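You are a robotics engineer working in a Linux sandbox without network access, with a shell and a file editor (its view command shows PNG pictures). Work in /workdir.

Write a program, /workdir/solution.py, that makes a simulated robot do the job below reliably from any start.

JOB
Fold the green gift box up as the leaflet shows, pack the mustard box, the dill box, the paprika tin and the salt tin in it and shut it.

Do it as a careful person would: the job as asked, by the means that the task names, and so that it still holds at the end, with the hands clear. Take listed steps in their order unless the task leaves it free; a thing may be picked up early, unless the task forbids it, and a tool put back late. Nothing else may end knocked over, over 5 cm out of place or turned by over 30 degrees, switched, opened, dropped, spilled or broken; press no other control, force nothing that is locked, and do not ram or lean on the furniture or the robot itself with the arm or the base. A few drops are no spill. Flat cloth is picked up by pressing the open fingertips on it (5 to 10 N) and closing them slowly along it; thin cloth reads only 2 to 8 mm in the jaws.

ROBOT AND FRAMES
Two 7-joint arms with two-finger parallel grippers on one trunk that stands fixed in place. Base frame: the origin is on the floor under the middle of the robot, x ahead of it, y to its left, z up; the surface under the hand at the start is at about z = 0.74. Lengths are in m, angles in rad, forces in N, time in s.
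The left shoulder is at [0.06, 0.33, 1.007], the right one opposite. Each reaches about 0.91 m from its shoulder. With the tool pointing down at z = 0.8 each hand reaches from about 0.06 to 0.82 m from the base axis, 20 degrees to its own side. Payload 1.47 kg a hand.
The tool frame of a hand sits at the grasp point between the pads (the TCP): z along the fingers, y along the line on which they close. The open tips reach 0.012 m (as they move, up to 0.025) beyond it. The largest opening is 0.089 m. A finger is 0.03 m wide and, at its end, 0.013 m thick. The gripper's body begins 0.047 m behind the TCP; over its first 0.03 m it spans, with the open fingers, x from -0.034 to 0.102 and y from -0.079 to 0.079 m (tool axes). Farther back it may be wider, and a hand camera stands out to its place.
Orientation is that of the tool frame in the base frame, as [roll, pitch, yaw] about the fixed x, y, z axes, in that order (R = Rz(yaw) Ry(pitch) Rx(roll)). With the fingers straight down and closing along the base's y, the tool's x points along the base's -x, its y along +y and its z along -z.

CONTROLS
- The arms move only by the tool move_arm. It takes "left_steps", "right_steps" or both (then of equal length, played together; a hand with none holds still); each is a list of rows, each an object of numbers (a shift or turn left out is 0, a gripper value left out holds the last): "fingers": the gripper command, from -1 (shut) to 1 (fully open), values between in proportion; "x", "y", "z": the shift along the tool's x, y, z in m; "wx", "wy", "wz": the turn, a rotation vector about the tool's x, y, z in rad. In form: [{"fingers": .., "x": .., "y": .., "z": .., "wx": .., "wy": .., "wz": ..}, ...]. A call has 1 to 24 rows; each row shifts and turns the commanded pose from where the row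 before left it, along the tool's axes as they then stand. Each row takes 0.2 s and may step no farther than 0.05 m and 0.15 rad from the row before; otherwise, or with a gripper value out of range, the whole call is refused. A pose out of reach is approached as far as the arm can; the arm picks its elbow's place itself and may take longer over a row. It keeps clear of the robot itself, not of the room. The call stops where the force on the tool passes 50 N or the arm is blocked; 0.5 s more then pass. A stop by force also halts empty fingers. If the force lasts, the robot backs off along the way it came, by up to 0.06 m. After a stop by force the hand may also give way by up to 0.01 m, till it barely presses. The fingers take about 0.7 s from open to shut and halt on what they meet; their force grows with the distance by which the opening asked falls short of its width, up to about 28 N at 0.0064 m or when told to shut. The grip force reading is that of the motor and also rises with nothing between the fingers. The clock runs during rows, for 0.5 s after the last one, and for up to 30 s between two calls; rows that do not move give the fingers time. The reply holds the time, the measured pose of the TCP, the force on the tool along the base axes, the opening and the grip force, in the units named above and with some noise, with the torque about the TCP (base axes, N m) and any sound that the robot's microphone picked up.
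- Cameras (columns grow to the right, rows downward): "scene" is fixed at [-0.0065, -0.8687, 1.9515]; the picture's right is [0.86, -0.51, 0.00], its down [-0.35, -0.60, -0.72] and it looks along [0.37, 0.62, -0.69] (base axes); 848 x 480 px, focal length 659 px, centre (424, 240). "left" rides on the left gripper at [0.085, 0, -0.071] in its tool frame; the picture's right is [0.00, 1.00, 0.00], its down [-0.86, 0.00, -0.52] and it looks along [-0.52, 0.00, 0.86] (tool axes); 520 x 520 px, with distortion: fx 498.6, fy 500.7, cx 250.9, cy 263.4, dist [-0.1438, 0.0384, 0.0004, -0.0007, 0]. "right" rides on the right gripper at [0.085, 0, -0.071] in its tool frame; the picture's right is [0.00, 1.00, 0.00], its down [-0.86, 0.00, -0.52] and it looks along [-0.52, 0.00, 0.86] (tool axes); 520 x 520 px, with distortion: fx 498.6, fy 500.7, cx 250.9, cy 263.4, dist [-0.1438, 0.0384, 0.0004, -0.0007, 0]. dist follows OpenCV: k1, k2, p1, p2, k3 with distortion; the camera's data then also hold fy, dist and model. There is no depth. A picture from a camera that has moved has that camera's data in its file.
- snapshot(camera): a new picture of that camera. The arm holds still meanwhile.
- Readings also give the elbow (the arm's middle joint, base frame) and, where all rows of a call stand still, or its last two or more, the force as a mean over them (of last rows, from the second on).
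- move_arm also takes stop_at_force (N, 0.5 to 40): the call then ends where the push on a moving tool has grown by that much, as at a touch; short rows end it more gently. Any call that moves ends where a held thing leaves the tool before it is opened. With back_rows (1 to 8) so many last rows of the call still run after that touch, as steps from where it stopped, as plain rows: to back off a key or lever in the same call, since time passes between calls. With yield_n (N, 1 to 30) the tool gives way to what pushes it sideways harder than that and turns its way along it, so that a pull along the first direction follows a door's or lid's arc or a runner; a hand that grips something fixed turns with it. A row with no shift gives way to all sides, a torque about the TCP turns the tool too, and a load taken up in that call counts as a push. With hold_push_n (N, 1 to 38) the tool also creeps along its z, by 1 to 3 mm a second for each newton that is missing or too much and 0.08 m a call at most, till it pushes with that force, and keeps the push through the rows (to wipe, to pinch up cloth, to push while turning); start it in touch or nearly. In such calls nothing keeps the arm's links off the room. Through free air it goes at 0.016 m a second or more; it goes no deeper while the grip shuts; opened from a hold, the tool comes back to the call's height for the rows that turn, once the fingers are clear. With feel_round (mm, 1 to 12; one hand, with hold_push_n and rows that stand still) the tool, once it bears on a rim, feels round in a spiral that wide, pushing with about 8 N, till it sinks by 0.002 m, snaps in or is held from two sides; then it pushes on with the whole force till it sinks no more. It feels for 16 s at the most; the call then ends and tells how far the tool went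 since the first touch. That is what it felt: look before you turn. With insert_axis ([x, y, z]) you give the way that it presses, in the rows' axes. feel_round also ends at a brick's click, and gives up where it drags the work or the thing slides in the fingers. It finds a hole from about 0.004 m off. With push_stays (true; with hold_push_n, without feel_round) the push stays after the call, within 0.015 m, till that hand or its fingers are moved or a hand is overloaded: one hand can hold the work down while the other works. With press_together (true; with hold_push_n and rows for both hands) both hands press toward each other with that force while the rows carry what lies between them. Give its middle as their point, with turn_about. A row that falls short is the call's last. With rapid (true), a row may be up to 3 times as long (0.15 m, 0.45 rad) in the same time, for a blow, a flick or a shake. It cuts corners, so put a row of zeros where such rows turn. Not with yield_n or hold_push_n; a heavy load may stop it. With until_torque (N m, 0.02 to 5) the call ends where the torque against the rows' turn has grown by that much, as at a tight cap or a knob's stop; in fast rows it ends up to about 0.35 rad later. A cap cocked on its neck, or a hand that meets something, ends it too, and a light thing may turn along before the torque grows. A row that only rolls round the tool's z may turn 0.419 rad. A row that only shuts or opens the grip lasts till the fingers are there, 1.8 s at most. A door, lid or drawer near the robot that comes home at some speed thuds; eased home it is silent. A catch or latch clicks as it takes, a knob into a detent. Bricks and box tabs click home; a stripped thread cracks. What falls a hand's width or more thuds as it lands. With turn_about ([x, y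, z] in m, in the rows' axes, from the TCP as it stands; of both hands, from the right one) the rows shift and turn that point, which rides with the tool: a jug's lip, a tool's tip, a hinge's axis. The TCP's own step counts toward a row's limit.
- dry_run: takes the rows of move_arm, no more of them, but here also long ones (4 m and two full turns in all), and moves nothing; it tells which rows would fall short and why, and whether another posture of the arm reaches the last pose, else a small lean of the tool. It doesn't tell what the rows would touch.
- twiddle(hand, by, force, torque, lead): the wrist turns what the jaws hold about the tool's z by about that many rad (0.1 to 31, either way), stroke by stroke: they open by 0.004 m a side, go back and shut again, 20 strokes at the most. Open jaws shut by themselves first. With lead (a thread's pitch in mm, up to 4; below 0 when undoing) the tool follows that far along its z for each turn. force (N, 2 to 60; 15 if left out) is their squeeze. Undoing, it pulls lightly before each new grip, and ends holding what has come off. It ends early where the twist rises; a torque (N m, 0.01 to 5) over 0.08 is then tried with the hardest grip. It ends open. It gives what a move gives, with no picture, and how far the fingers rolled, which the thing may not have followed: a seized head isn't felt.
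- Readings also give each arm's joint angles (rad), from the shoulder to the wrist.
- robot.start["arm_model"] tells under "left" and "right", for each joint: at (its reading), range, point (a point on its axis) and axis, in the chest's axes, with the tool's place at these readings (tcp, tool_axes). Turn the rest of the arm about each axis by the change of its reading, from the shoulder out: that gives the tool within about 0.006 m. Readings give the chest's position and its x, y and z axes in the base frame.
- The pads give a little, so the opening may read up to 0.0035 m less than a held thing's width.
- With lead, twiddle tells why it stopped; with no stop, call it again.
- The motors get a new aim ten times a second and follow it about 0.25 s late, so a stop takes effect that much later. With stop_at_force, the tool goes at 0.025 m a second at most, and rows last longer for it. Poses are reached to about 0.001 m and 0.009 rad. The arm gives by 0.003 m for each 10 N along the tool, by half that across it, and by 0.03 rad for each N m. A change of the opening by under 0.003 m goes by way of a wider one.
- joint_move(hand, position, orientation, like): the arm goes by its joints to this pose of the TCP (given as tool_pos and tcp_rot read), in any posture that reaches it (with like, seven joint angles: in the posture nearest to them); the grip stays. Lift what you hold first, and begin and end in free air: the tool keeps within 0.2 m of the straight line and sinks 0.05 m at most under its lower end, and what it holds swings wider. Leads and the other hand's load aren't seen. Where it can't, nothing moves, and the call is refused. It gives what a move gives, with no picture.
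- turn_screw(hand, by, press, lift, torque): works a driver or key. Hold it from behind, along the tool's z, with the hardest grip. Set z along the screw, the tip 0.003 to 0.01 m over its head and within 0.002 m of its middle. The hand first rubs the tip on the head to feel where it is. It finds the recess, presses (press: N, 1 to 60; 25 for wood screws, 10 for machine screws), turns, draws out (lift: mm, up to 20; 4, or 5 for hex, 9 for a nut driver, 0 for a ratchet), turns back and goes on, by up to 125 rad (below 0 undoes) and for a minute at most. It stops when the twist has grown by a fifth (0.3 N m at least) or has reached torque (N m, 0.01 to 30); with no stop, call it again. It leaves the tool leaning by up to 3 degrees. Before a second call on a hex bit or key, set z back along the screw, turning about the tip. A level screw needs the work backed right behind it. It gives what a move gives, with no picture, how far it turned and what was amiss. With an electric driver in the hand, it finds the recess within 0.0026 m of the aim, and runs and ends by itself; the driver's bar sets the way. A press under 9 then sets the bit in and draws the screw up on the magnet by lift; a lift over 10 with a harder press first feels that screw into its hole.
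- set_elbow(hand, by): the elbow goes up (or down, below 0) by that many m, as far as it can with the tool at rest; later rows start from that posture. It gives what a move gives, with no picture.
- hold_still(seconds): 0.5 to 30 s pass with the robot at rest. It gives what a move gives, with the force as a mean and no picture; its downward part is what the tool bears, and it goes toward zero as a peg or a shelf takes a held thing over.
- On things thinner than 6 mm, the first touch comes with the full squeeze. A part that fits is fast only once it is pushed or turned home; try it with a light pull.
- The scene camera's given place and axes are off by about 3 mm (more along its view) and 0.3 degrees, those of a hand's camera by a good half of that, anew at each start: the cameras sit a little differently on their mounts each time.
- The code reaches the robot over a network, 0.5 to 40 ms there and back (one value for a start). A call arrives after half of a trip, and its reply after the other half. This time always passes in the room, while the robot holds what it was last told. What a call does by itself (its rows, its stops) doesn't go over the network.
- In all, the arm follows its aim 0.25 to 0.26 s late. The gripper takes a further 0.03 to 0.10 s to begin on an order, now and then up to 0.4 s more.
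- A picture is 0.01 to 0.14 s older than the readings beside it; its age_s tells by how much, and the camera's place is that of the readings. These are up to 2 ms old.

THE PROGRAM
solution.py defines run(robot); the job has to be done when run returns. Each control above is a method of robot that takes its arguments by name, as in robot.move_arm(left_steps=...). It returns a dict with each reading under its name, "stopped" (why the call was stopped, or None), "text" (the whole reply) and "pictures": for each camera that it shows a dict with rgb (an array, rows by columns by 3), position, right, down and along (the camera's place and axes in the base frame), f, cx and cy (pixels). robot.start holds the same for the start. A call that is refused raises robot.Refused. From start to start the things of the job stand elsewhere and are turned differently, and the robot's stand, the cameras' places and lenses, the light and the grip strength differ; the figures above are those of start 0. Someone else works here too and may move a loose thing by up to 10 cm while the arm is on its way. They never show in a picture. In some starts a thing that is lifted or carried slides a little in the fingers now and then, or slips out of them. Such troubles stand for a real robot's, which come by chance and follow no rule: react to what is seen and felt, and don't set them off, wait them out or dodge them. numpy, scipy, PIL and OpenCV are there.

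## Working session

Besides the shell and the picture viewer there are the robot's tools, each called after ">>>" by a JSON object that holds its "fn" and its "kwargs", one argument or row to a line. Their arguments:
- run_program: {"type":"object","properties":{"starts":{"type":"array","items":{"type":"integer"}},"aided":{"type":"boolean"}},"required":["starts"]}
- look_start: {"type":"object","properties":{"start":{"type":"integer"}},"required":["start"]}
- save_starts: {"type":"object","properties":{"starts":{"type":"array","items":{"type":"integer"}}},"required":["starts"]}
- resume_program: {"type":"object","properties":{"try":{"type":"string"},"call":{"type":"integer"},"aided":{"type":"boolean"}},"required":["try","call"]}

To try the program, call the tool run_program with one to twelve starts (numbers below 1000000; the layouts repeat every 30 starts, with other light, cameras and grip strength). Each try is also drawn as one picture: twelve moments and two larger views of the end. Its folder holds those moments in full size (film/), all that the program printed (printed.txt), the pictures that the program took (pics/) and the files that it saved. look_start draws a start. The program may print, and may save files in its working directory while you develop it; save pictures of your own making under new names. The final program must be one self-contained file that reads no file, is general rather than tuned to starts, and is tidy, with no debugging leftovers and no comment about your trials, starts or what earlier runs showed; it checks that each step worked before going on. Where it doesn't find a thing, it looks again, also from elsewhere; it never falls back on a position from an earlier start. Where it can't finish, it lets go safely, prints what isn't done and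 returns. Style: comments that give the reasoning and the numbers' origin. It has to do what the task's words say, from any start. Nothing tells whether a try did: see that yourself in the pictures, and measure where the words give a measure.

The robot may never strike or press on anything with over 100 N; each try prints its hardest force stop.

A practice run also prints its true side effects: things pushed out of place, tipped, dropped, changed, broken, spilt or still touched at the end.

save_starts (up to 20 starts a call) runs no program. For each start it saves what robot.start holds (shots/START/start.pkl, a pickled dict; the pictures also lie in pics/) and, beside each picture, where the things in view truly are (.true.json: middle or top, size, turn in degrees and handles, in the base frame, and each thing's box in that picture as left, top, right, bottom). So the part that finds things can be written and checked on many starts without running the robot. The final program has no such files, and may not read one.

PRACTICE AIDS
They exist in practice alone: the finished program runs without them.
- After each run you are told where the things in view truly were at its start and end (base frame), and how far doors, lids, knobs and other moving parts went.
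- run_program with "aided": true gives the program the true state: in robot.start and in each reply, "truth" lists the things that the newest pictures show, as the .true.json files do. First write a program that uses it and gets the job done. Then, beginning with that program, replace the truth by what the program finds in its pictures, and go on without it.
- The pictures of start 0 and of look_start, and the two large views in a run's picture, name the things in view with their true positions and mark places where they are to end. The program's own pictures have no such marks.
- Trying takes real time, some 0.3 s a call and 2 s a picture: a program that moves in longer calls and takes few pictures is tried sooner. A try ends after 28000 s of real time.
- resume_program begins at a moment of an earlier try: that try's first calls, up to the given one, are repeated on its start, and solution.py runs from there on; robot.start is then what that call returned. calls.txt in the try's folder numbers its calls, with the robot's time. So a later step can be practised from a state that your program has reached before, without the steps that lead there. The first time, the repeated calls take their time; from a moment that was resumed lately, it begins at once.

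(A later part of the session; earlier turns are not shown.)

```bash
cd /workdir; sed -n 1,430p src/e_steps.py
```

```text
# ---------------------------------------------------------------------------
# The steps of the job.
#
# A crease springs back by 20 degrees at least, and keeps about 0.59 of the
# angle at which it has been held for a few seconds. Whatever is to stay upright
# by itself is therefore bent to 150 degrees or more.
# ---------------------------------------------------------------------------

PAD = 7.5           # thickness of a fingertip
FACE = 15.0         # half the width of a finger
HAND_AT = {-1: "left", 1: "right"}


def on_arc(radius, angle, outside=0.0):
    """(away from the box, up) from a crease, for a point of its flap, `outside` mm off the middle layer."""
    return radius * cos(angle) + outside * sin(angle), CARD / 2 + radius * sin(angle) - outside * cos(angle)


def holder_pose(box, u, v, towards, lean, camera=1):
    """Shut fingers standing on the floor with their lowest edge at (u, v), the wrist leaning away."""
    towards = unit([*towards, 0])
    return box.pose((u, v, CARD), leaning(towards, lean), camera * towards, 0, (camera * FACE, 0))


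class Flap:
    """Poses of fingers that work on a flap of the floor from outside, with their flat side."""

    def __init__(self, box, outwards, length, opening=0, along=0.0, camera=1):
        self.box, self.outwards, self.length, self.opening, self.camera = box, outwards, length, opening, camera
        self.crease = outwards * [HALF_U, HALF_V, 0] + along * np.cross(UP, outwards)
        self.inwards = box.R @ -outwards

    def finger(self, out, w, lean=0):
        """The fingers' leading edge `out` mm from the crease and w mm above the table."""
        return self.box.pose(self.crease + out * self.outwards + w * UP, leaning(self.outwards, lean),
                             -self.camera * self.outwards, self.opening, (self.camera * FACE, 0))

    def beside(self, w):
        return self.finger(self.length + 8, w)

    def on(self, radius, angle, lean=0):
        return self.finger(*on_arc(radius, angle, CARD / 2), lean)


class Step:
    """A step of the job, done chiefly by the hand on one side of the box (1: right, -1: left)."""

    yaws = (-90, -105, -75, -120, -60)      # headings of the box to choose from; at -90 its front faces the robot
    margin = 15                             # mm between card and tray
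    least = {}                              # the angles that these creases have at least once the step is done
    disturbed = ()                          # other creases that it may change
    tilt, seen_from = 0, None               # how they are looked at

    def __init__(self, scene, side):
        self.scene, self.arms, self.side = scene, scene.arms, side

    @property
    def hand(self):
        return HAND_AT[self.side]

    @property
    def box(self):
        return self.scene.box

    def paths(self, box):
        """(hand, poses): the farthest poses of each stretch of the work, by which a place for it is chosen."""
        raise NotImplementedError

    def act(self):
        raise NotImplementedError

    def done(self):
        self.scene.survey(self.hand, [*self.least, *self.disturbed], self.tilt, self.seen_from)
        return all(self.box.folds.get(crease, 0) >= angle for crease, angle in self.least.items())

    def suits(self, box, strain, spare):
        """Whether the step can be done with the box there, with that many mm to spare."""
        return (box.x - self.scene.edge >= 60 + spare and self.scene.tray_gap(box) >= self.margin + spare
                and all(self.scene.effort(hand, poses) <= strain for hand, poses in self.paths(box)))

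    def expect(self, folds):
        self.scene.box = self.box.folded(folds)

    def pinch(self, hand):
        """Shuts the fingers on a single layer of card, which reads 3 mm."""
        if not 1.5 < self.arms.grip(hand, 0) < 8:
            raise Failed(f"the {hand} hand has missed the card")

    def floor_holder(self, box):
        """The other hand, standing on the half of the floor that is farther from this side."""
        return holder_pose(box, -50 * self.side, -12, (-self.side, -1), 20, -1)

    def hold_down(self, pose, force):
        hand = OTHER[self.hand]
        if hand not in self.arms.holding:
            self.scene.let_go()
            self.scene.reach(hand, shifted(pose, 2 * UP))
            self.arms.hold_down(hand, force)

    def press_down_to(self, goal, newtons):
        """The arm gives by up to 1 mm a newton: aims lower till the hand is at the goal's height."""
        arms, hand = self.arms, self.hand
        for _ in range(12):
            short = arms.pose(hand).p[2] - goal.p[2]
            if short < 2:
                break
            spare = newtons - arms.force(hand)[2]
            arms.move(hand, [shifted(arms.aim[hand], -UP * np.clip(0.5 * spare, 0, min(short, 4)))] * 3)
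        arms.wait(6)

    def find_edge(self, flap, newtons, twist=0):
        """Sets the fingertips on the table beside the flap's 3 mm edge and pushes on that edge."""
        arms, hand = self.arms, self.hand
        above, below = (swung(flap.beside(w), np.zeros(3), UP, twist) for w in (5, -6))
        arms.move(hand, [above], 15)
        if not arms.touch(hand, below):     # the flap juts out over the table's edge
            arms.move(hand, [shifted(arms.aim[hand], UP * (TABLE + 0.5 - arms.tip(hand)[2]))])
        arms.push(hand, [arms.aim[hand]] * 7, 3 * flap.inwards, in_touch=False)
        arms.push(hand, [arms.aim[hand]] * 5, newtons * flap.inwards)

    def get_under(self, flap, newtons):
        """Gets the open fingers under a flap that lies flat on the table.

        Friction lifts its edge, but a fingertip never gets lower on that edge than where it began.
        So one finger lifts the edge while the other stays low and then takes it over."""
        arms, hand, twist = self.arms, self.hand, 5
        self.find_edge(flap, newtons, twist)
        corner, tip = flap.opening / 2 + PAD, tip_length(flap.opening)
        first, second = vec(FACE, corner, tip), vec(FACE, -corner, tip - 13)
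        tilt = math.degrees(math.asin(13 / (2 * corner)))

        def push(path):
            arms.push(hand, path, newtons * flap.inwards)

        # The edge draws back by about 1.5 mm as it rises.
        push([shifted(swung(arms.aim[hand], first, -flap.inwards, tilt * share), share * (16 * UP + 1.5 * flap.inwards))
              for share in np.linspace(0, 1, 7)[1:]])
        level = swung(arms.aim[hand], first, UP, -twist)
        twisted = swung(level, second, UP, -twist)
        push([level, twisted, twisted] + [swung(twisted, second, flap.inwards, tilt * k / 3) for k in range(1, 4)])
        level = swung(arms.aim[hand], second, UP, twist)
        push([shifted(swung(level, second, np.cross(flap.inwards, UP), lean), lift * UP)
              for lift, lean in ((0, 0), (5, 8), (9, 16), (12, 24), (15, 32), (18, 40))])
        arms.move(hand, [flap.finger(flap.length - 18, 28, 48), flap.finger(flap.length - 30, 31, 55)], 6)


class RaiseFront(Step):
    """Done wherever the blank lies, for only a raised wall gives a good hold to slide it by."""

    name = "raise the front wall"
    least = {"front": 83}       # leaning out farther, it would hold its ears in the way of the side walls
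    disturbed = (("front ear", -1), ("front ear", 1))
    sway = 70       # the robot places the elbows itself, up to this far from where they are planned

    def suits(self, box, strain, spare):
        return True

    def plan(self, room, sway):
        """The working hand's side, its flap while it lifts the wall and while it creases it, and the pose
        of the hand that holds the floor down behind the wall; or None.

        While the wall is lifted the hands are in line, or the blank would turn. Wall and ears swing
        past the holder with `room` mm to spare."""
        box, scene = self.box, self.scene
        swept = [block for angle in range(80, 161, 10) for block in card_blocks(box.folded({"front": angle}), ("front", *self.disturbed))]

        def rated(hand, poses):
            """The effort that the poses take, and the room."""
            chain, effort = self.arms.chains[hand], scene.effort(hand, poses)
            if effort > DOABLE:
                return math.inf, None
            return effort, np.vstack([chain.balls(q, 0, sway) for q in chain.follow(poses)])

        @functools.cache
        def working(hand, lift_u, crease_u, camera):
            lift, crease = (Flap(box, -V, WALL, 0, u, camera) for u in (lift_u, crease_u))
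            return lift, crease, *rated(hand, [lift.beside(60), lift.beside(0), lift.on(46, 100), crease.finger(-62, 28)])

        @functools.cache
        def holding(hand, lean, u, azimuth, camera):
            pose = holder_pose(box, u, 35, (cos(azimuth), sin(azimuth)), lean, camera)
            if gap_to_blocks(hand_balls(pose), swept) < room:
                return pose, math.inf, None
            return pose, *rated(hand, [backed(pose, 50), pose])

        azimuths = (-30, -15, *range(0, 181, 30), 195, 210)
        stands = itertools.product((25, 32, 40, 50), (-75, -60, -40, 40, 60, 75), azimuths, (1, -1))
        works = itertools.product(OTHER, (-45, -25, 25, 45), (-40, 40), (-1, 1))    # clear of the thumb notch
        best, least = None, math.inf
        for stand, (hand, lift_u, crease_u, camera) in itertools.product(stands, works):
            lean, u = stand[:2]
            if abs(u - lift_u) > 50:
                continue
            lift, crease, effort, worker = working(hand, lift_u, crease_u, camera)
            cost = effort + lean / 25 + abs(u - lift_u) / 100 + abs(u - crease_u) / 200
            if cost < least:
                pose, effort, holder = holding(OTHER[hand], *stand)
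                uncrossed = SIDE_OF[hand] * (crease.finger(0, 0).p - backed(pose, 250).p)[1] > -40
                if cost + effort < least and uncrossed and gap_between(worker, holder) > 10:
                    best, least = (-SIDE_OF[hand], lift, crease, pose), cost + effort
        return best

    def drag_nearer(self):
        """Presses the open fingers on the blank and drags it towards where the farther shoulder is nearest.
        It follows the fingertips by about half of their way."""
        scene, arms, box = self.scene, self.arms, self.box
        places = (box.at(box.x + x, box.y + y, box.yaw) for x, y in itertools.product(range(-90, 91, 10), repeat=2))
        places = sorted(places, key=lambda place: max(np.linalg.norm(place.origin - chain.shoulder) for chain in arms.chains.values()))
        goal = next((place for place in places if place.x > scene.edge + 70 and scene.tray_gap(place) > 15), box)
        way = goal.origin - box.origin
        poses = [box.pose((0, 20, CARD + 2), -UP, x, 70) for x in (U, V, -U, -V)]
        effort, hand, pose = min(((scene.effort(hand, [pose, shifted(pose, way)]), hand, pose) for hand in OTHER for pose in poses),
                                 key=lambda choice: choice[0])
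        if effort < math.inf and way.any():
            scene.reach(hand, pose)
            arms.push(hand, [arms.aim[hand]] * 6, -12 * UP)
            arms.push(hand, [shifted(arms.aim[hand], way * k / 12) for k in range(1, 13)], -12 * UP)
            scene.box = goal
            scene.withdraw(hand)
            scene.survey(hand)

    def planned(self):
        """Drags the blank till there is a plan. Each drag that was in vain lets the margins shrink;
        an ear that brushes the holder only bends and turns the blank a little."""
        margins = [(6, self.sway), (6, 70), (1, 65), (-3, 60)]
        for drags in range(5):
            for room, sway in dict.fromkeys(margins[:drags + 2]):
                if plan := self.plan(room, sway):
                    return plan
            self.drag_nearer()
        raise Failed("the hands cannot both get at the blank")

    def lift_edge(self, flap, angles, newtons):
        """Takes the edge along its arc by friction, pushing it towards the crease all the while."""
        arms, hand = self.arms, self.hand

        def spoke(a):
            return flap.length * (UP * sin(a) - flap.inwards * cos(a))

        for a0, a1 in zip(angles, angles[1:]):
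            path = [shifted(arms.aim[hand], spoke(a) - spoke(a0)) for a in np.linspace(a0, a1, 5)[1:]]
            arms.push(hand, path, -newtons * unit(spoke((a0 + a1) / 2)))
            if arms.force(hand) @ flap.inwards > -0.3 * newtons:
                raise Failed("the front wall's edge has slipped off the fingers")

    def act(self):
        self.scene.let_go()
        self.side, flap, crease, holder = self.planned()
        self.sway += 15     # a further try leaves the arms more room
        arms, hand, angle = self.arms, self.hand, self.box.folds.get("front", 0)
        # The table's friction (0.45) alone would barely bear the push on the edge, so the holder pulls against it.
        self.hold_down(holder, -30 * UP - 6 * flap.inwards)
        self.scene.reach(hand, flap.beside(12))
        if angle < 6:
            # The first stroke leaves the edge 8 mm up, so that the second can begin from below it.
            self.find_edge(flap, 13)
            self.lift_edge(flap, (0, 12, 28), 13)
            arms.move(hand, [flap.finger(WALL + 3, 24)], 10)
        if angle < 30:
            arms.move(hand, [flap.finger(WALL + 4, 2.5)], 10)
            arms.push(hand, [arms.aim[hand]] * 5, 3 * flap.inwards, in_touch=False)
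            arms.push(hand, [arms.aim[hand]] * 3, 9 * flap.inwards)
            self.lift_edge(flap, max(angle, 8) + vec(6, 22, 38), 9)
        arms.move(hand, [flap.finger(25, 36), flap.finger(0, 44), flap.on(46, 100), crease.on(48, 120), crease.on(50, 135)], 8)
        # Beyond 135 degrees the ears bear on the side flaps and have to bend: the tips press on the top edge.
        arms.move(hand, [crease.finger(-52, 38), crease.finger(-62, 28)], 6)
        self.press_down_to(crease.finger(-62, 33), 22)
        arms.move(hand, [crease.finger(-62, 50), crease.finger(-56, 70), crease.finger(-30, 110)], 12)
        self.expect({"front": 87, **dict.fromkeys(self.disturbed, -16)})
        self.scene.busy.discard(hand)
        self.scene.let_go()


class LiftBack(Step):
    """Back wall, lid and tuck flap come up in one piece, as their creases are still stiff."""

    name = "lift the back wall"
    yaws = (0, 15, -15, 30, -30)    # the hand leans far out over the tuck flap, which it can only do at its own side
    least = {"back": 25}

    def flap(self, box):
        return Flap(box, V, TUCK_V - HALF_V, 46)

    def holder(self, box):
        return holder_pose(box, 0, -5, (0, -1), 25)

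    def paths(self, box):
        flap = self.flap(box)
        return [("right", [self.holder(box)]),
                ("left", [flap.beside(0), flap.on(195, 8, 55), flap.on(195, 95, 55), flap.on(260, 38, 55)])]

    def suits(self, box, strain, spare):
        return self.flap(box).beside(0).p[0] > self.scene.edge + 35 and super().suits(box, strain, spare)    # both tips on the table

    def act(self):
        arms, flap = self.arms, self.flap(self.box)
        self.hold_down(self.holder(self.box), -22 * UP)
        self.scene.reach("left", flap.beside(12))
        self.get_under(flap, 5)
        arms.move("left", [flap.on(195, a, 55) for a in range(15, 96, 10)], 25)
        arms.move("left", [flap.on(200, a, 55) for a in (80, 65, 50, 38)] + [flap.on(260, 38, 55)], 35)
        self.expect({"back": 40})
        self.scene.busy.discard("left")
        self.scene.let_go()


class CreaseBack(Step):
    """The hand takes the lid and folds the back wall far forward with it. The lid is kept upright
    meanwhile, so it leans back afterwards and leaves the box open."""

    name = "crease the back wall"
    yaws = LiftBack.yaws
    drift = 26              # the box is drawn forward this far, or wall and lid would lock against each other
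    margin = 15 + drift
    least = {"back": 80}
    disturbed = ("lid", ("back ear", -1), ("back ear", 1))
    tilt = 30

    def grip(self, box, wall, lid, ahead=0, opening=0):
        """The fingers over the tuck flap and on to the lid, for these slopes of back wall and lid."""
        out, w = on_arc(WALL, wall)
        along = vec(0, cos(lid), sin(lid))
        # The gripper's body begins 47 mm behind the TCP; it stays 4 mm off the tuck's edge.
        point = vec(0, HALF_V + out - ahead, w) + along * (LID + TUCK - 43)
        return Pose(box.to_base(point), box.R @ axes(-along, U), opening)

    def paths(self, box):
        return [("left", [backed(self.grip(box, 40, 40), 70), self.grip(box, 125, 130, 24), self.grip(box, 158, 90, 26)])]

    def act(self):
        arms, box, wall = self.arms, self.box, self.box.folds["back"]
        lid = wall + box.folds.get("lid", 0)

        def walk(*way):
            arms.move("left", [self.grip(box, *place) for place in way], 15, holding=True)

        self.scene.reach("left", self.grip(box, wall, lid, opening=70), 70)
        self.pinch("left")
        walk(*np.linspace((wall, lid), (90, 90), 5)[1:])
        walk((102, 108, 12), (115, 122, 20), (125, 130, 24), (129, 122, 26))
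        # From 135 degrees on the ears have to bend. The lid must be upright by then, or the push would drive the box away.
        walk((129, 105, 26), (130, 90, 26), (144, 90, 26), (158, 90, 26))
        self.scene.box = box.at(*box.to_base(-self.drift * V)[:2], box.yaw)
        self.press_down_to(shifted(self.grip(box, 159, 90, 26), -4 * UP), 32)
        walk(*((wall, lid, self.drift) for wall, lid in ((148, 95), (135, 95), (120, 90), (105, 82), (94, 72))))
        arms.grip("left", 89)
        self.scene.withdraw("left")
        self.scene.box = box.at(*box.to_base(-14 * V)[:2], box.yaw)
        self.expect({"back": 92, "lid": -32, ("back ear", -1): -42, ("back ear", 1): -42})

    def done(self):
        # The ears show best how far the wall has been bent: 161 degrees leave them at -42, and 144 at -5.
        return super().done() and self.box.folds["back ear", -1] + self.box.folds["back ear", 1] < -40


class FoldEars(Step):
    """The hand comes from the side. One finger sweeps the ear in and on towards its wall, while the
    other backs that wall from outside."""

    def __init__(self, scene, side):
        super().__init__(scene, side)
        self.name = f"fold in the {self.hand} ears"
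        self.least = {("front ear", side): 55, ("back ear", side): 55}
        # From above, an ear that is still out would be edge-on, or hidden by the lid's wing.
        self.tilt, self.seen_from = 30, side * U

    def pose(self, box, end, u, inside, opening=38):
        """Astride the plane of the front (end -1) or back wall (end 1), the inner pad `inside` mm within it."""
        v = end * (HALF_V - inside + opening / 2)
        return box.pose((self.side * u, v, 22), leaning(self.side * U, 62), UP, opening)

    def start(self, box, end):
        """Behind the ear, whose tip stands up to 50 mm out from the wall; the finger is 13 mm thick."""
        return self.pose(box, end, 120, -72)

    def paths(self, box):
        poses = [pose for end in (-1, 1) for pose in (backed(self.start(box, end), 45), self.pose(box, end, 70, 28))]
        return [(OTHER[self.hand], [self.floor_holder(box)]), (self.hand, poses)]

    def act(self):
        arms, hand = self.arms, self.hand
        self.hold_down(self.floor_holder(self.box), -22 * UP)
        for end, wall in ((-1, "front"), (1, "back")):
            def way(*places):
                return [self.pose(self.box, end, *place) for place in places]

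            if self.box.folds.get((wall + " ear", self.side), 0) >= 55:
                continue
            start = self.start(self.box, end)
            if hand in self.scene.busy:
                arms.move(hand, [backed(start, 45), start], 30)
            else:
                self.scene.reach(hand, start, 45)
            arms.move(hand, way((121, -54), (124, -42), (132, -28), (138, -12), (138, 10), (128, 24), (112, 30),
                                (95, 30), (70, 28), (70, 23, 29), (70, 17.5, 19)), 8)
            arms.wait(2.5)
            arms.move(hand, way((112, 17.5, 19)), 12)
            self.expect({(wall + " ear", self.side): 87})
            # That has dragged the wall outwards, where the ear's corner would block the side wall: it is nudged back.
            arms.move(hand, way((115, -25, 19), (85, -25, 19), (85, -12, 19)), 15)
            arms.move(hand, way((85, -6, 19)) * 3, 3)
            arms.move(hand, way((85, -20, 19)) + [backed(self.pose(self.box, end, 124, -20, 19), 45)], 20)
        self.scene.busy.discard(hand)


class LiftSide(Step):
    def __init__(self, scene, side):
        super().__init__(scene, side)
        self.name = f"lift the {self.hand} side wall"
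        self.least = {("outer", side): 30}

    def flap(self, box):
        return Flap(box, self.side * U, FLAP_U + 3 - HALF_U, 46)      # its tabs stand out by 3 mm

    def paths(self, box):
        flap = self.flap(box)
        return [(OTHER[self.hand], [self.floor_holder(box)]),
                (self.hand, [flap.beside(0), flap.on(100, 15, 55), flap.on(100, 94, 55), flap.on(160, 38, 55)])]

    def act(self):
        arms, hand, flap = self.arms, self.hand, self.flap(self.box)
        self.hold_down(self.floor_holder(self.box), -22 * UP)
        self.scene.reach(hand, flap.beside(12))
        self.get_under(flap, 5)
        arms.move(hand, [flap.on(100, a, 55) for a in (25, 38, 50, 62, 74, 85, 94)], 12)
        arms.move(hand, [flap.on(100, a, 55) for a in (75, 55, 38)] + [flap.on(160, 38, 55)], 25)
        self.expect({("outer", self.side): 50})
        self.scene.busy.discard(hand)
```

```bash
cd /workdir; sed -n 431,833p src/e_steps.py; cat src/f_job.py
```

```text
class RollSide(Step):
    """One finger pushes the flap over the ears and down inside, while the other backs the outer
    wall; then they pinch the two walls together and the tabs click into the floor."""

    def __init__(self, scene, side):
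        super().__init__(scene, side)
        self.name = f"roll the {self.hand} side wall over the ears"
        self.outer, self.strip, self.inner = ((name, side) for name in ("outer", "strip", "inner"))
        self.least, self.disturbed = {self.outer: 80}, (self.inner,)
        self.clicked = False

    def pose(self, box, u, w, lean=20, opening=56):
        """Astride the side wall, with the edge of the inner pad at (u, w); v keeps the camera off the lid."""
        across = self.side * U * cos(lean) - UP * sin(lean)
        return box.pose(vec(self.side * u, -22, w) + across * opening / 2, leaning(self.side * U, lean), V, opening)

    def paths(self, box):
        poses = [backed(self.pose(box, 222, 55), 60), self.pose(box, 48, 58, 17, 59), self.pose(box, 90, 27, -2, 11),
                 self.pose(box, 93, 110, 0, 0)]
        return [(OTHER[self.hand], [self.floor_holder(box)]), (self.hand, poses)]

    def follow(self, places, speed):
        poses = [self.pose(self.box, *place) for place in places]
        # The fingers answer a row sooner than the arm does.
        openings = [None] + [pose.opening for pose in poses]
        self.arms.move(self.hand, [pose._replace(opening=opening) for pose, opening in zip(poses + poses[-1:], openings)], speed)

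    def roll(self):
        hand, box = self.hand, self.box
        if box.folds.get(self.inner, 0) < 40:
            self.scene.reach(hand, self.pose(box, 222, 55), 60)
            self.follow([(160, 85), (108, 88), (72, 92)], 10)
            self.follow([(54, 80), (48, 65, 20, 62)], 10)
        else:       # it has been rolled before and has sprung back, curled
            self.scene.reach(hand, self.pose(box, 110, 100, 45, 89), 60)
            self.follow([(60, 103, 45, 89), (45, 85, 30, 75), (48, 65, 20, 62)], 10)
        # The inner pad follows the inner wall's arc, as a finger that slid along it would curl.
        self.follow([(48, 58, 17, 59), (49, 51, 14, 55), (52, 43, 10, 51)], 15)
        self.follow([(57, 35, 7, 46), (63, 29, 3, 40)], 15)
        self.arms.wait(4)       # the wall's top takes a set here; its spring helps the tabs into their slots
        self.follow([(70, 24, 0, 33), (76, 22, -1, 27), (82, 24, -1, 21)], 15)

    def act(self):
        arms, hand, clicks = self.arms, self.hand, self.arms.clicks
        self.hold_down(self.floor_holder(self.box), -22 * UP)
        self.roll()
        self.expect({self.outer: 90, self.strip: 81, self.inner: 98})
        for _ in range(3):
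            if arms.clicks == clicks:
                # The tabs are over their slots only while the three layers (10 mm) lie close together.
                # The pinch is then eased, so that the pads can slide down and drag the inner wall along.
                self.follow([(86, 28, 0, 16), (89, 32, 0, 12)], 15)
                arms.grip(hand, 0)
                arms.grip(hand, 8)
                arms.touch(hand, shifted(arms.aim[hand], -15 * UP), 24)
                arms.grip(hand, 16)
        arms.grip(hand, 50)
        self.scene.withdraw(hand, 70)
        if arms.clicks == clicks:       # tabs that are only just in their slots go home with a push on the wall's top
            self.scene.reach(hand, self.pose(self.box, 94, 70, 0, 0), 30)
            arms.touch(hand, self.pose(self.box, 94, 57, 0, 0), 15)
            self.scene.withdraw(hand)
        self.clicked |= arms.clicks > clicks

    def done(self):
        standing = super().done()
        if standing:
            self.expect({"front": 89, "back": 91, self.inner: 98})      # the ears now hold those walls upright
        elif self.box.folds.get(self.inner, 0) > 40:
            self.expect({self.strip: 50, self.inner: 65})       # green on green, so only its curl is seen, not how much
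        else:
            self.expect({self.strip: 0})
        return standing and self.clicked


class Pack(Step):
    """The lid's wings will reach down along both sides, so the spices go in the middle: the two
    boxes side by side, and a tin on each."""

    # (lean, way of the camera in the box). With the camera towards the lid, the hand has to lean away from it.
    HOLDS = ((18, 1), (0, -1), (-12, -1), (28, 1))

    def __init__(self, scene, spice, side):
        super().__init__(scene, 1)
        self.name, self.spice_name, self.spice = f"pack the {spice}", spice, SPICES[spice]
        self.slot = vec(33 * side, 2, CARD + SPICE_HEIGHT * (2 if self.spice.round else 1))     # of its top
        self.in_box = False
        self.corrections = 0        # how often it was to be set right within the box

    @property
    def top(self):
        return TABLE + self.slot[2] if self.in_box else SPICE_TOP

    def grip(self, top, heading, lean, opening, tilt=0, depth=13):
        """The fingers astride the spice with the camera towards the heading, their lowest corner that deep below
        its top. They lean about the line on which they close, so the pads lie flat all the same; a tilt about
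        the heading tilts the spice too."""
        x = vec(cos(heading), sin(heading), 0)
        R = axes(leaning(-x, lean), x)
        tip = top + UP * (FACE * abs(sin(lean)) - depth)
        pose = Pose(tip - R[:, 2] * tip_length(min(opening, self.spice.width)), R, opening)
        return swung(pose, R.T @ (top - UP * SPICE_HEIGHT / 2 - pose.p), x, tilt)

    def set_down(self, box, lean, camera):
        # Down at the floor, the outer finger's knuckle clears the side wall only if the hand tilts inwards.
        tilt = 0 if self.spice.round else -12 * camera * np.sign(self.slot[0])
        pose = self.grip(box.to_base(self.slot), box.yaw + 90 * camera, lean, self.spice.width, tilt)
        # The full squeeze comes 6.4 mm short of the width. Fingers told to shut would flick a spice that slips out.
        return pose._replace(opening=self.spice.width - 9)

    def paths(self, box):
        pose = self.set_down(box, *self.HOLDS[0])
        return [("right", [pose, shifted(pose, 85 * UP), self.grip(box.to_base((-60, 0, 100)), box.yaw + 90, 18, 46)])]

    def gap(self, balls):
        """How far the balls keep from the tray's rim, the other spices and the box's walls."""
        scene = self.scene
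        spices = [Block(vec(x, y, TABLE), turn(UP, yaw), vec(*SPICES[name].outline.max(0), SPICE_TOP - TABLE))
                  for name, (x, y, yaw) in scene.spices.items() if name != self.spice_name]
        return min(gap_between(balls, scene.rim()), gap_to_blocks(balls, spices + card_blocks(self.box, list(PANELS)[1:])))

    def plan(self, place, opening, depth=13):
        """The easiest way to a spice at that place by which it could be put down: (pose, lean, camera) or None."""
        chain, blocks = self.arms.chains["right"], card_blocks(self.box, list(PANELS)[1:]) + self.scene.obstacles()[:1]
        tips = [(x, s * (opening / 2 + 6), tip_length(opening) - 6) for x in (-9, 9) for s in (-1, 1)]
        headings = place[2] + np.arange(0, 360, 18 if self.spice.round or depth == 0 else 180)
        ways = []
        for lean, camera in self.HOLDS:
            effort = self.scene.effort("right", [self.set_down(self.box, lean, camera)])
            for heading, tilt in itertools.product(headings, (0, -12, 12, -24, 24) if self.in_box else (0,)):
                pose = self.grip(vec(*place[:2], self.top), heading, lean, opening, tilt, depth - abs(tilt) / 4)
                gap = min(self.gap(np.c_[tips @ pose.R.T + pose.p, [6] * 4]), gap_to_blocks(hand_balls(pose), blocks))
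                q = chain.solve(pose) if gap > -3 and effort < math.inf else None
                if q is not None:
                    cost = effort + chain.strain(q) + 0.1 * max(0, 6 - gap) + 0.01 * abs(lean) + 0.03 * abs(tilt)
                    ways.append((cost, pose, lean, camera))
        return min(ways, key=lambda way: way[0])[1:] if ways else None

    def drag_free(self, place):
        """Drags the spice, with the fingertips pressed lightly on its top, to the nearest place where it can be taken."""
        scene, arms, way = self.scene, self.arms, self.plan(place, 12, 0)
        along = vec(cos(place[2]), sin(place[2]), 0) * (self.spice.outline[:, 0].max() - self.spice.width / 2)

        def free(shift):
            body = np.array([(*(place + shift + s * along)[:2], TABLE + 8, self.spice.width / 2) for s in (-1, 1)])
            return self.gap(body) > 3 and self.plan(place + shift, self.spice.width + 30)

        shifts = (distance * vec(cos(angle), sin(angle), 0) for distance in (18, 30, 42, 60, 80) for angle in range(0, 360, 30))
        shift = next(filter(free, shifts), None)
        if way is None or shift is None or self.in_box:     # card holds it back more than the fingertips can pull
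            raise Failed(f"the {self.spice_name} cannot be got at")
        scene.go("right", shifted(way[0], 60 * UP))
        scene.busy.add("right")
        arms.move("right", [shifted(way[0], 6 * UP)], 20)
        arms.push("right", [arms.aim["right"]] * 8, -3 * UP)
        arms.push("right", [shifted(arms.aim["right"], shift * k / 12) for k in range(1, 13)], -3 * UP)
        self.rise()

    def rise(self):
        self.arms.move("right", [shifted(self.arms.aim["right"], by * UP) for by in (20, 85)], 20)
        self.scene.busy.discard("right")

    def take(self):
        """Ends with the spice in the fingers. Returns the lean and the way of the camera."""
        scene, arms, name = self.scene, self.arms, self.spice_name
        for _ in range(5):
            if name not in scene.spices:
                scene.find_spices([name], arms.tip("right")[:2])
            thought = scene.spices.pop(name)
            way = self.plan(thought, self.spice.width + (12 if self.in_box else 18))
            if way is None:
                self.drag_free(thought)
                continue
            pose, lean, camera = way
            scene.go("right", backed(pose, 65))
            # A last look from close by, as the spice may have been moved meanwhile.
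            seen = search_spice(scene.picture("right"), self.spice, self.top, thought, 25)
            if seen is not None:
                angle = 0 if self.spice.round else wrap(2 * (seen[2] - thought[2])) / 2
                if np.linalg.norm((seen - thought)[:2]) < 8 and abs(angle) < 8:
                    break
                scene.spices[name] = seen
        else:
            raise Failed(f"the {name} does not stay where it was seen")
        pose = swung(shifted(pose, (seen - thought) * [1, 1, 0]), vec(0, 0, tip_length(self.spice.width)), UP, angle)
        scene.busy.add("right")
        arms.move("right", [backed(pose, 30)], 25)
        if arms.touch("right", pose, 6):    # the fingers have met something on their way down
            arms.move("right", [backed(arms.aim["right"], 3)])
        if abs(arms.grip("right", self.spice.width - 9) - self.spice.width) > 4:
            raise Failed(f"the {name} is not in the fingers")
        return lean, camera

    def act(self):
        scene, arms = self.scene, self.arms
        if scene.busy:
            scene.let_go()
            scene.survey("right")
        box = self.box
        self.corrections += self.in_box
        pose = self.set_down(box, *self.take())
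        taken_at = arms.aim["right"]._replace(opening=pose.opening)
        # It is carried with its foot just 15 mm above the walls, so that it would not fall far,
        # and comes in over the right wall, past the lid's wing.
        lifted, above = shifted(taken_at, 75 * UP), shifted(pose, UP * (97 - self.slot[2]))
        beside = shifted(above, box.R @ U * (200 - self.slot[0]))
        arms.move("right", [lifted], 20, holding=True)
        scene.go("right", beside, holding=True)
        arms.move("right", [above], 30, holding=True)
        if box_moved(scene.picture("right"), box):
            scene.go("right", lifted, holding=True)
            self.put_down(taken_at)
            raise Failed("the box is no longer where it was")
        self.put_down(pose)

    def put_down(self, pose):
        arms = self.arms
        arms.move("right", [shifted(pose, 12 * UP)], 20, holding=True)
        arms.touch("right", shifted(pose, -6 * UP))
        arms.grip("right", self.spice.width + 9)
        self.rise()

    def out_of_the_way(self, place):
        """The wings come down to 74 mm from the middle, and the tuck flap to 44 mm before it.
        A spice on the floor also has to keep to its own half."""
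        outline = np.pad(self.spice.outline, ((0, 0), (0, 1))) @ turn(UP, place[2]).T + (*place[:2], TABLE)
        u, v, _ = self.box.from_base(outline).T
        return np.abs(u).max() < 72 and v.min() > -44 and (self.spice.round or (u * np.sign(self.slot[0])).min() > 2)

    def done(self):
        """A spice that is in the box but will not be set right is left there; shutting the lid shows whether it may."""
        scene, picture = self.scene, self.scene.survey("right")
        seen = search_spice(picture, self.spice, TABLE + self.slot[2], self.box.origin, 90)
        self.in_box = seen is not None and all(np.abs(self.box.from_base(seen)[:2]) < (HALF_U, HALF_V))
        if self.in_box and self.corrections < 2 and not self.out_of_the_way(seen):
            scene.spices[self.spice_name] = seen
            return False
        return self.in_box


def on_lid(slope, along, inside=0.0, tuck=None):
    """A point `along` the lid from its hinge or, with the tuck flap's angle, along that from its crease."""
    point = vec(0, HALF_V, CARD / 2 + WALL)
    if tuck is not None:
        point, slope = on_lid(slope, LID), slope + tuck
    return point + along * vec(0, cos(slope), sin(slope)) + inside * vec(0, -sin(slope), cos(slope))


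class BendLidFlaps(Step):
    """The box is too light to be worked against, so one hand always holds the lid while the other bends."""

    name = "bend the lid's wings and tuck flap"
    yaws = (-90, -97, -83)
    least = {("wing", -1): 80, ("wing", 1): 80, "tuck": 40}
    disturbed = ("lid",)
    tilt = 30

    def at_wing(self, box, side, slope, past, inside, opening, height=66, tilt=15):
        """The hand comes from the side, astride the lid's plane, its tips `past` mm beyond the wing's
        crease; the inner pad is `inside` mm before that plane."""
        along = vec(0, cos(slope), sin(slope))
        point = on_lid(slope, height, inside - opening / 2) + side * U * (WING_U + past)
        return box.pose(point, -side * U * cos(tilt) - along * sin(tilt), -along, opening)

    def over_wing(self, box, slope):
        """The right hand's hold across the wing while that is still flat. It has to reach well on to the lid,
        or the box would swing about the crease; the palm (71 mm behind the tips) only allows that from above."""
        return self.at_wing(box, 1, slope, -27, 0, 0, 95, 25)

    def at_tuck(self, box, angle, off=0):
        """Shut fingers behind the tuck flap of the upright lid."""
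        point = on_lid(90, 42, -CARD / 2 - off, angle) - 15 * U
        return box.pose(point, leaning(-V, 0.7 * max(0, angle - 70)), V, 0, (-FACE, 0))

    def paths(self, box):
        right = [backed(self.over_wing(box, 55), 90), self.at_wing(box, 1, 90, -25, 28, 38),
                 self.at_wing(box, 1, 130, -25, 5, 7), backed(self.at_wing(box, 1, 103, -25, 62, 89), 110)]
        left = [backed(self.at_wing(box, -1, 90, 38, -22, 38), 40), self.at_wing(box, -1, 90, -25, 28, 38)]
        return [("right", right), ("left", left), ("left", [backed(self.at_tuck(box, 0, 12), 50), self.at_tuck(box, 110)])]

    def suits(self, box, strain, spare):
        # Afterwards the tuck flap overhangs the front wall, by which the box is slid; and it may drift by some 6 mm.
        drifted = box.at(box.x + 6, box.y, box.yaw)
        return super().suits(box, strain, spare) and ShutLid(self.scene, -1).suits(drifted, strain, spare)

    def fold_wing(self, side):
        """Ends with wing and lid pinched together, so that this hand now holds the lid."""
        hand = HAND_AT[side]
        way = [(40, -22, 38), (40, 8, 38), (30, 22, 38), (15, 29, 38), (0, 30, 38), (-25, 28, 38), (-25, 23, 29),
               (-25, 17.5, 19), (-25, 9.5, 11)]
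        poses = [self.at_wing(self.box, side, 90, *place) for place in way]
        self.scene.reach(hand, poses[0], 40)
        self.arms.move(hand, poses[1:], 8)
        self.arms.move(hand, [self.holding_lid(side, 90)] * 2)
        if not 4.5 < self.arms.opening(hand) < 10:      # two layers read 6 to 8 mm
            raise Failed(f"the {hand} wing has not been folded onto the lid")
        self.expect({("wing", side): 172})

    def holding_lid(self, side, slope):
        return self.at_wing(self.box, side, slope, -25, 5, 7)._replace(opening=0)

    def leave_lid(self, side, slope):
        """Only the inner finger opens, and far enough for the wing to spring back past it."""
        hand = HAND_AT[side]
        self.arms.move(hand, [self.at_wing(self.box, side, slope, -25, inside, opening)
                              for inside, opening in ((16, 20), (32, 42), (48, 66), (62, 89))], 20)
        self.expect({("wing", side): 104})
        self.scene.withdraw(hand, 110)

    def act(self):
        scene, arms, box = self.scene, self.arms, self.box
        wall = box.folds["back"]
        slope = wall + box.folds["lid"]
        scene.reach("right", self.over_wing(box, slope)._replace(opening=60), 90)
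        self.pinch("right")
        arms.move("right", [self.over_wing(box, a) for a in np.linspace(slope, 90, 5)], 15, holding=True)
        self.expect({"lid": 90 - wall})
        self.fold_wing(-1)
        arms.grip("right", 38)
        scene.withdraw("right", 95)
        self.fold_wing(1)
        self.leave_lid(-1, 90)
        # The tuck flap is bent no further than needed: its spring against the front wall keeps the lid shut.
        scene.reach("left", self.at_tuck(box, 0, 12))
        arms.move("left", [self.at_tuck(box, a) for a in range(0, 111, 10)], 10)
        arms.wait(4)
        arms.move("left", [self.at_tuck(box, a) for a in (90, 70, 50, 35)], 20)
        self.expect({"tuck": 60})
        scene.withdraw("left", 90)
        scene.park("left")
        # A bow forward takes the backward set out of the lid's hinge.
        arms.move("right", [self.holding_lid(1, a) for a in range(90, 131, 10)], 15, holding=True)
        arms.wait(4)
        arms.move("right", [self.holding_lid(1, a) for a in (120, 110, 103)], 15, holding=True)
        self.expect({"lid": 97 - wall})
        self.leave_lid(1, 103)


class ShutLid(Step):
    """The front finger curls the tuck flap in behind the front wall while the back finger takes
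    the lid down. The other hand stands behind the box, which would else slide away."""

    name = "shut the lid"
    yaws = BendLidFlaps.yaws
    least = {"lid": 84, "tuck": 80, ("wing", -1): 80, ("wing", 1): 80}
    tilt = 30
    along = 0       # both hands work this far to the right of the middle, where that is easier to reach
    felt_shut = False

    def backstop(self, box, off=0):
        towards = U * cos(25) + V * sin(25)
        return box.pose((self.along, HALF_V + 2 + off, 40), leaning(towards, 45), np.cross(UP, towards), 0, (-FACE, 0))

    def astride(self, box, point, lean, opening, finger):
        """The fingers close along v and lean to the front; the edge of the front (-1) or back (1) pad is at the point."""
        across = V * cos(lean) + UP * sin(lean)
        return box.pose(point + self.along * U - finger * across * opening / 2, leaning(-V, lean), -U, opening)

    def on_tuck(self, box, slope, tuck, lean, off=0):
        """The front pad's edge on the tuck flap. From a slope of about 128 on, the back pad's edge bears on the lid."""
        span = 44
        along = span * sin(lean + 180 - slope) / sin(tuck) - CARD / 2 * sin(tuck / 2) / cos(tuck / 2)
        return self.astride(box, on_lid(slope, min(along, 34), -CARD / 2 - off, tuck), lean, span, -1)

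    def on_top(self, box, slope, lean=0, opening=89):
        return self.astride(box, on_lid(slope, 62, -CARD / 2), lean, opening, 1)

    def paths(self, box):
        poses = [backed(self.on_tuck(box, 97, 60, 0, 12), 50), self.on_tuck(box, 158, 113, 20), self.on_top(box, 180)]
        return [(OTHER[self.hand], [backed(self.backstop(box, 8), 50), self.backstop(box)]), (self.hand, poses)]

    def suits(self, box, strain, spare):
        for most, self.along in itertools.product(sorted({EASY, strain}), (0, 30, 55)):
            if super().suits(box, most, spare):
                return True
        return False

    def act(self):
        scene, arms, box, hand, other = self.scene, self.arms, self.box, self.hand, OTHER[self.hand]
        slope, tuck = box.folds["back"] + box.folds["lid"], box.folds["tuck"]
        scene.reach(other, self.backstop(box, 8))
        arms.move(other, [self.backstop(box)])
        if slope < 160:
            scene.reach(hand, self.on_tuck(box, slope, tuck, 0, 12))
            # The tuck flap's tip passes the front wall's top at a slope of 150, 16 mm inside it, and is 30 mm down at 169.
            way = ((100, 63, 0), (120, 78, 0), (128, 87, 2), (135, 97, 6), (141, 107, 10), (146, 116, 14), (150, 120, 17),
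                   (154, 118, 19), (158, 113, 20), (162, 108, 18), (166, 104, 13), (169, 101, 8))
            arms.move(hand, [self.on_tuck(box, max(a, slope + 3), b, lean) for a, b, lean in way], 7)
            arms.move(hand, [self.on_top(box, *place) for place in ((169, 8, 56), (170, 4, 72), (171,), (175,))], 8)
        else:       # the tuck flap is in already
            scene.reach(hand, self.on_top(box, 158))
        arms.touch(hand, self.on_top(box, 184), 10)
        # The last 10 degrees don't show in the box's outline, but they are felt: each is 1 mm at the fingertip.
        self.felt_shut = arms.tip(hand)[2] < TABLE + WALL + CARD + 1
        self.expect({"lid": 90, "tuck": 89, ("wing", -1): 103, ("wing", 1): 103})
        scene.withdraw(hand, 80)
        arms.move(other, [self.backstop(box, 8), backed(self.backstop(box, 8), 50)])
        scene.busy.discard(other)

    def done(self):
        return super().done() and self.felt_shut


# ---------------------------------------------------------------------------
# The job: each step is given a place where both hands can do it, is done, is
# checked, and is tried again if need be.
# ---------------------------------------------------------------------------

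def best_place(scene, steps):
    """The box at the place that suits the first step, and as many as may be of those after it."""
    def suited(box):
        return len(list(itertools.takewhile(lambda step: step.suits(box, EASY, 10), steps)))

    # The box stays near the table's edge and in the middle between the arms, as far as the tray allows.
    yaws = steps[0].yaws
    places = sorted(itertools.product((95, 75), range(60, 400, 20), yaws),
                    key=lambda place: abs(place[1] - 140) + 6 * abs(place[2] - yaws[0]) - 2 * place[0])
    boxes = [scene.box.at(scene.edge + x, y, scene.box.yaw + wrap(yaw - scene.box.yaw)) for x, y, yaw in places]
    best, most = None, 0
    for box in boxes:
        count = suited(box)
        if count > most:
            best, most = box, count
        if most == len(steps):
            break
    best = best or next((box for box in boxes if steps[0].suits(box, DOABLE, 5)), None)
    if best is None:
        raise Failed("there is no place on the table where the hands can do it")
    return best


def way_round_tray(scene, goal):
    """The box at short intervals on its way to the goal. It is turned as far to the left of the goal as needed."""
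    least = min(12, scene.tray_gap(scene.box) - 1)
    for y in np.arange(goal.y, 460, 20):
        way = [scene.box]
        for place in (vec(goal.x, y, scene.box.yaw), vec(goal.x, y, goal.yaw), vec(goal.x, goal.y, goal.yaw)):
            start = vec(way[-1].x, way[-1].y, way[-1].yaw)
            n = math.ceil(max(abs(place[2] - start[2]) / 6, np.linalg.norm((place - start)[:2]) / 20))
            way += [goal.at(*between) for between in np.linspace(start, place, n + 1)[1:]]
        if min(map(scene.tray_gap, way)) >= least:
            return way
    raise Failed("there is no way for the box past the tray")


def slide_box(scene, steps):
    """Takes the box by its front wall and slides it to a place that suits the next steps."""
    def grips(camera):
        return [box.pose((0, -HALF_V, 30), -UP, camera * U, 0) for box in way]

    scene.let_go()
    way = way_round_tray(scene, best_place(scene, steps))
    effort, hand, camera = min((scene.effort(hand, grips(camera)), hand, camera) for hand in OTHER for camera in (-1, 1))
    if effort == math.inf:
        raise Failed("neither hand can slide the box to its place")
    scene.reach(hand, grips(camera)[0]._replace(opening=45), 60)
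    steps[0].pinch(hand)
    scene.arms.move(hand, grips(camera), holding=True)
    scene.box = way[-1]
    scene.arms.grip(hand, 45)
    scene.withdraw(hand)
    scene.survey(hand)


def carry_out(scene, steps):
    """Does the first of the steps."""
    step, trouble = steps[0], None
    for _ in range(5):
        try:
            if not step.suits(scene.box, DOABLE, 0):
                slide_box(scene, steps)
                if not step.suits(scene.box, DOABLE, 0):
                    raise Failed("the box has not come to lie where it was to")
            step.act()
            trouble = Failed("it did not come out as it should")
        except Failed as failure:
            trouble = failure
            scene.let_go()
        if step.done():
            return
    raise trouble


def run(robot):
    scene = Scene(robot)
    steps = [RaiseFront(scene, 1), LiftBack(scene, -1), CreaseBack(scene, -1), FoldEars(scene, -1), FoldEars(scene, 1),
             LiftSide(scene, 1), RollSide(scene, 1), LiftSide(scene, -1), RollSide(scene, -1),
             *(Pack(scene, name, side) for name, side in zip(SPICES, (-1, 1, 1, -1))),
             BendLidFlaps(scene, 1), ShutLid(scene, -1)]
    try:
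        scene.find_blank()
        scene.find_tray()
        while steps:
            carry_out(scene, steps)
            steps.pop(0)
        print("The box is folded, packed and shut.")
    except (Failed, robot.Refused) as trouble:
        print(f"Stopped, as {trouble}. Not done: {', '.join(step.name for step in steps)}.")
    try:
        scene.let_go()
        for hand in OTHER:
            scene.park(hand)
    except (Failed, robot.Refused) as trouble:
        print(f"The hands are not quite out of the way, as {trouble}.")
```

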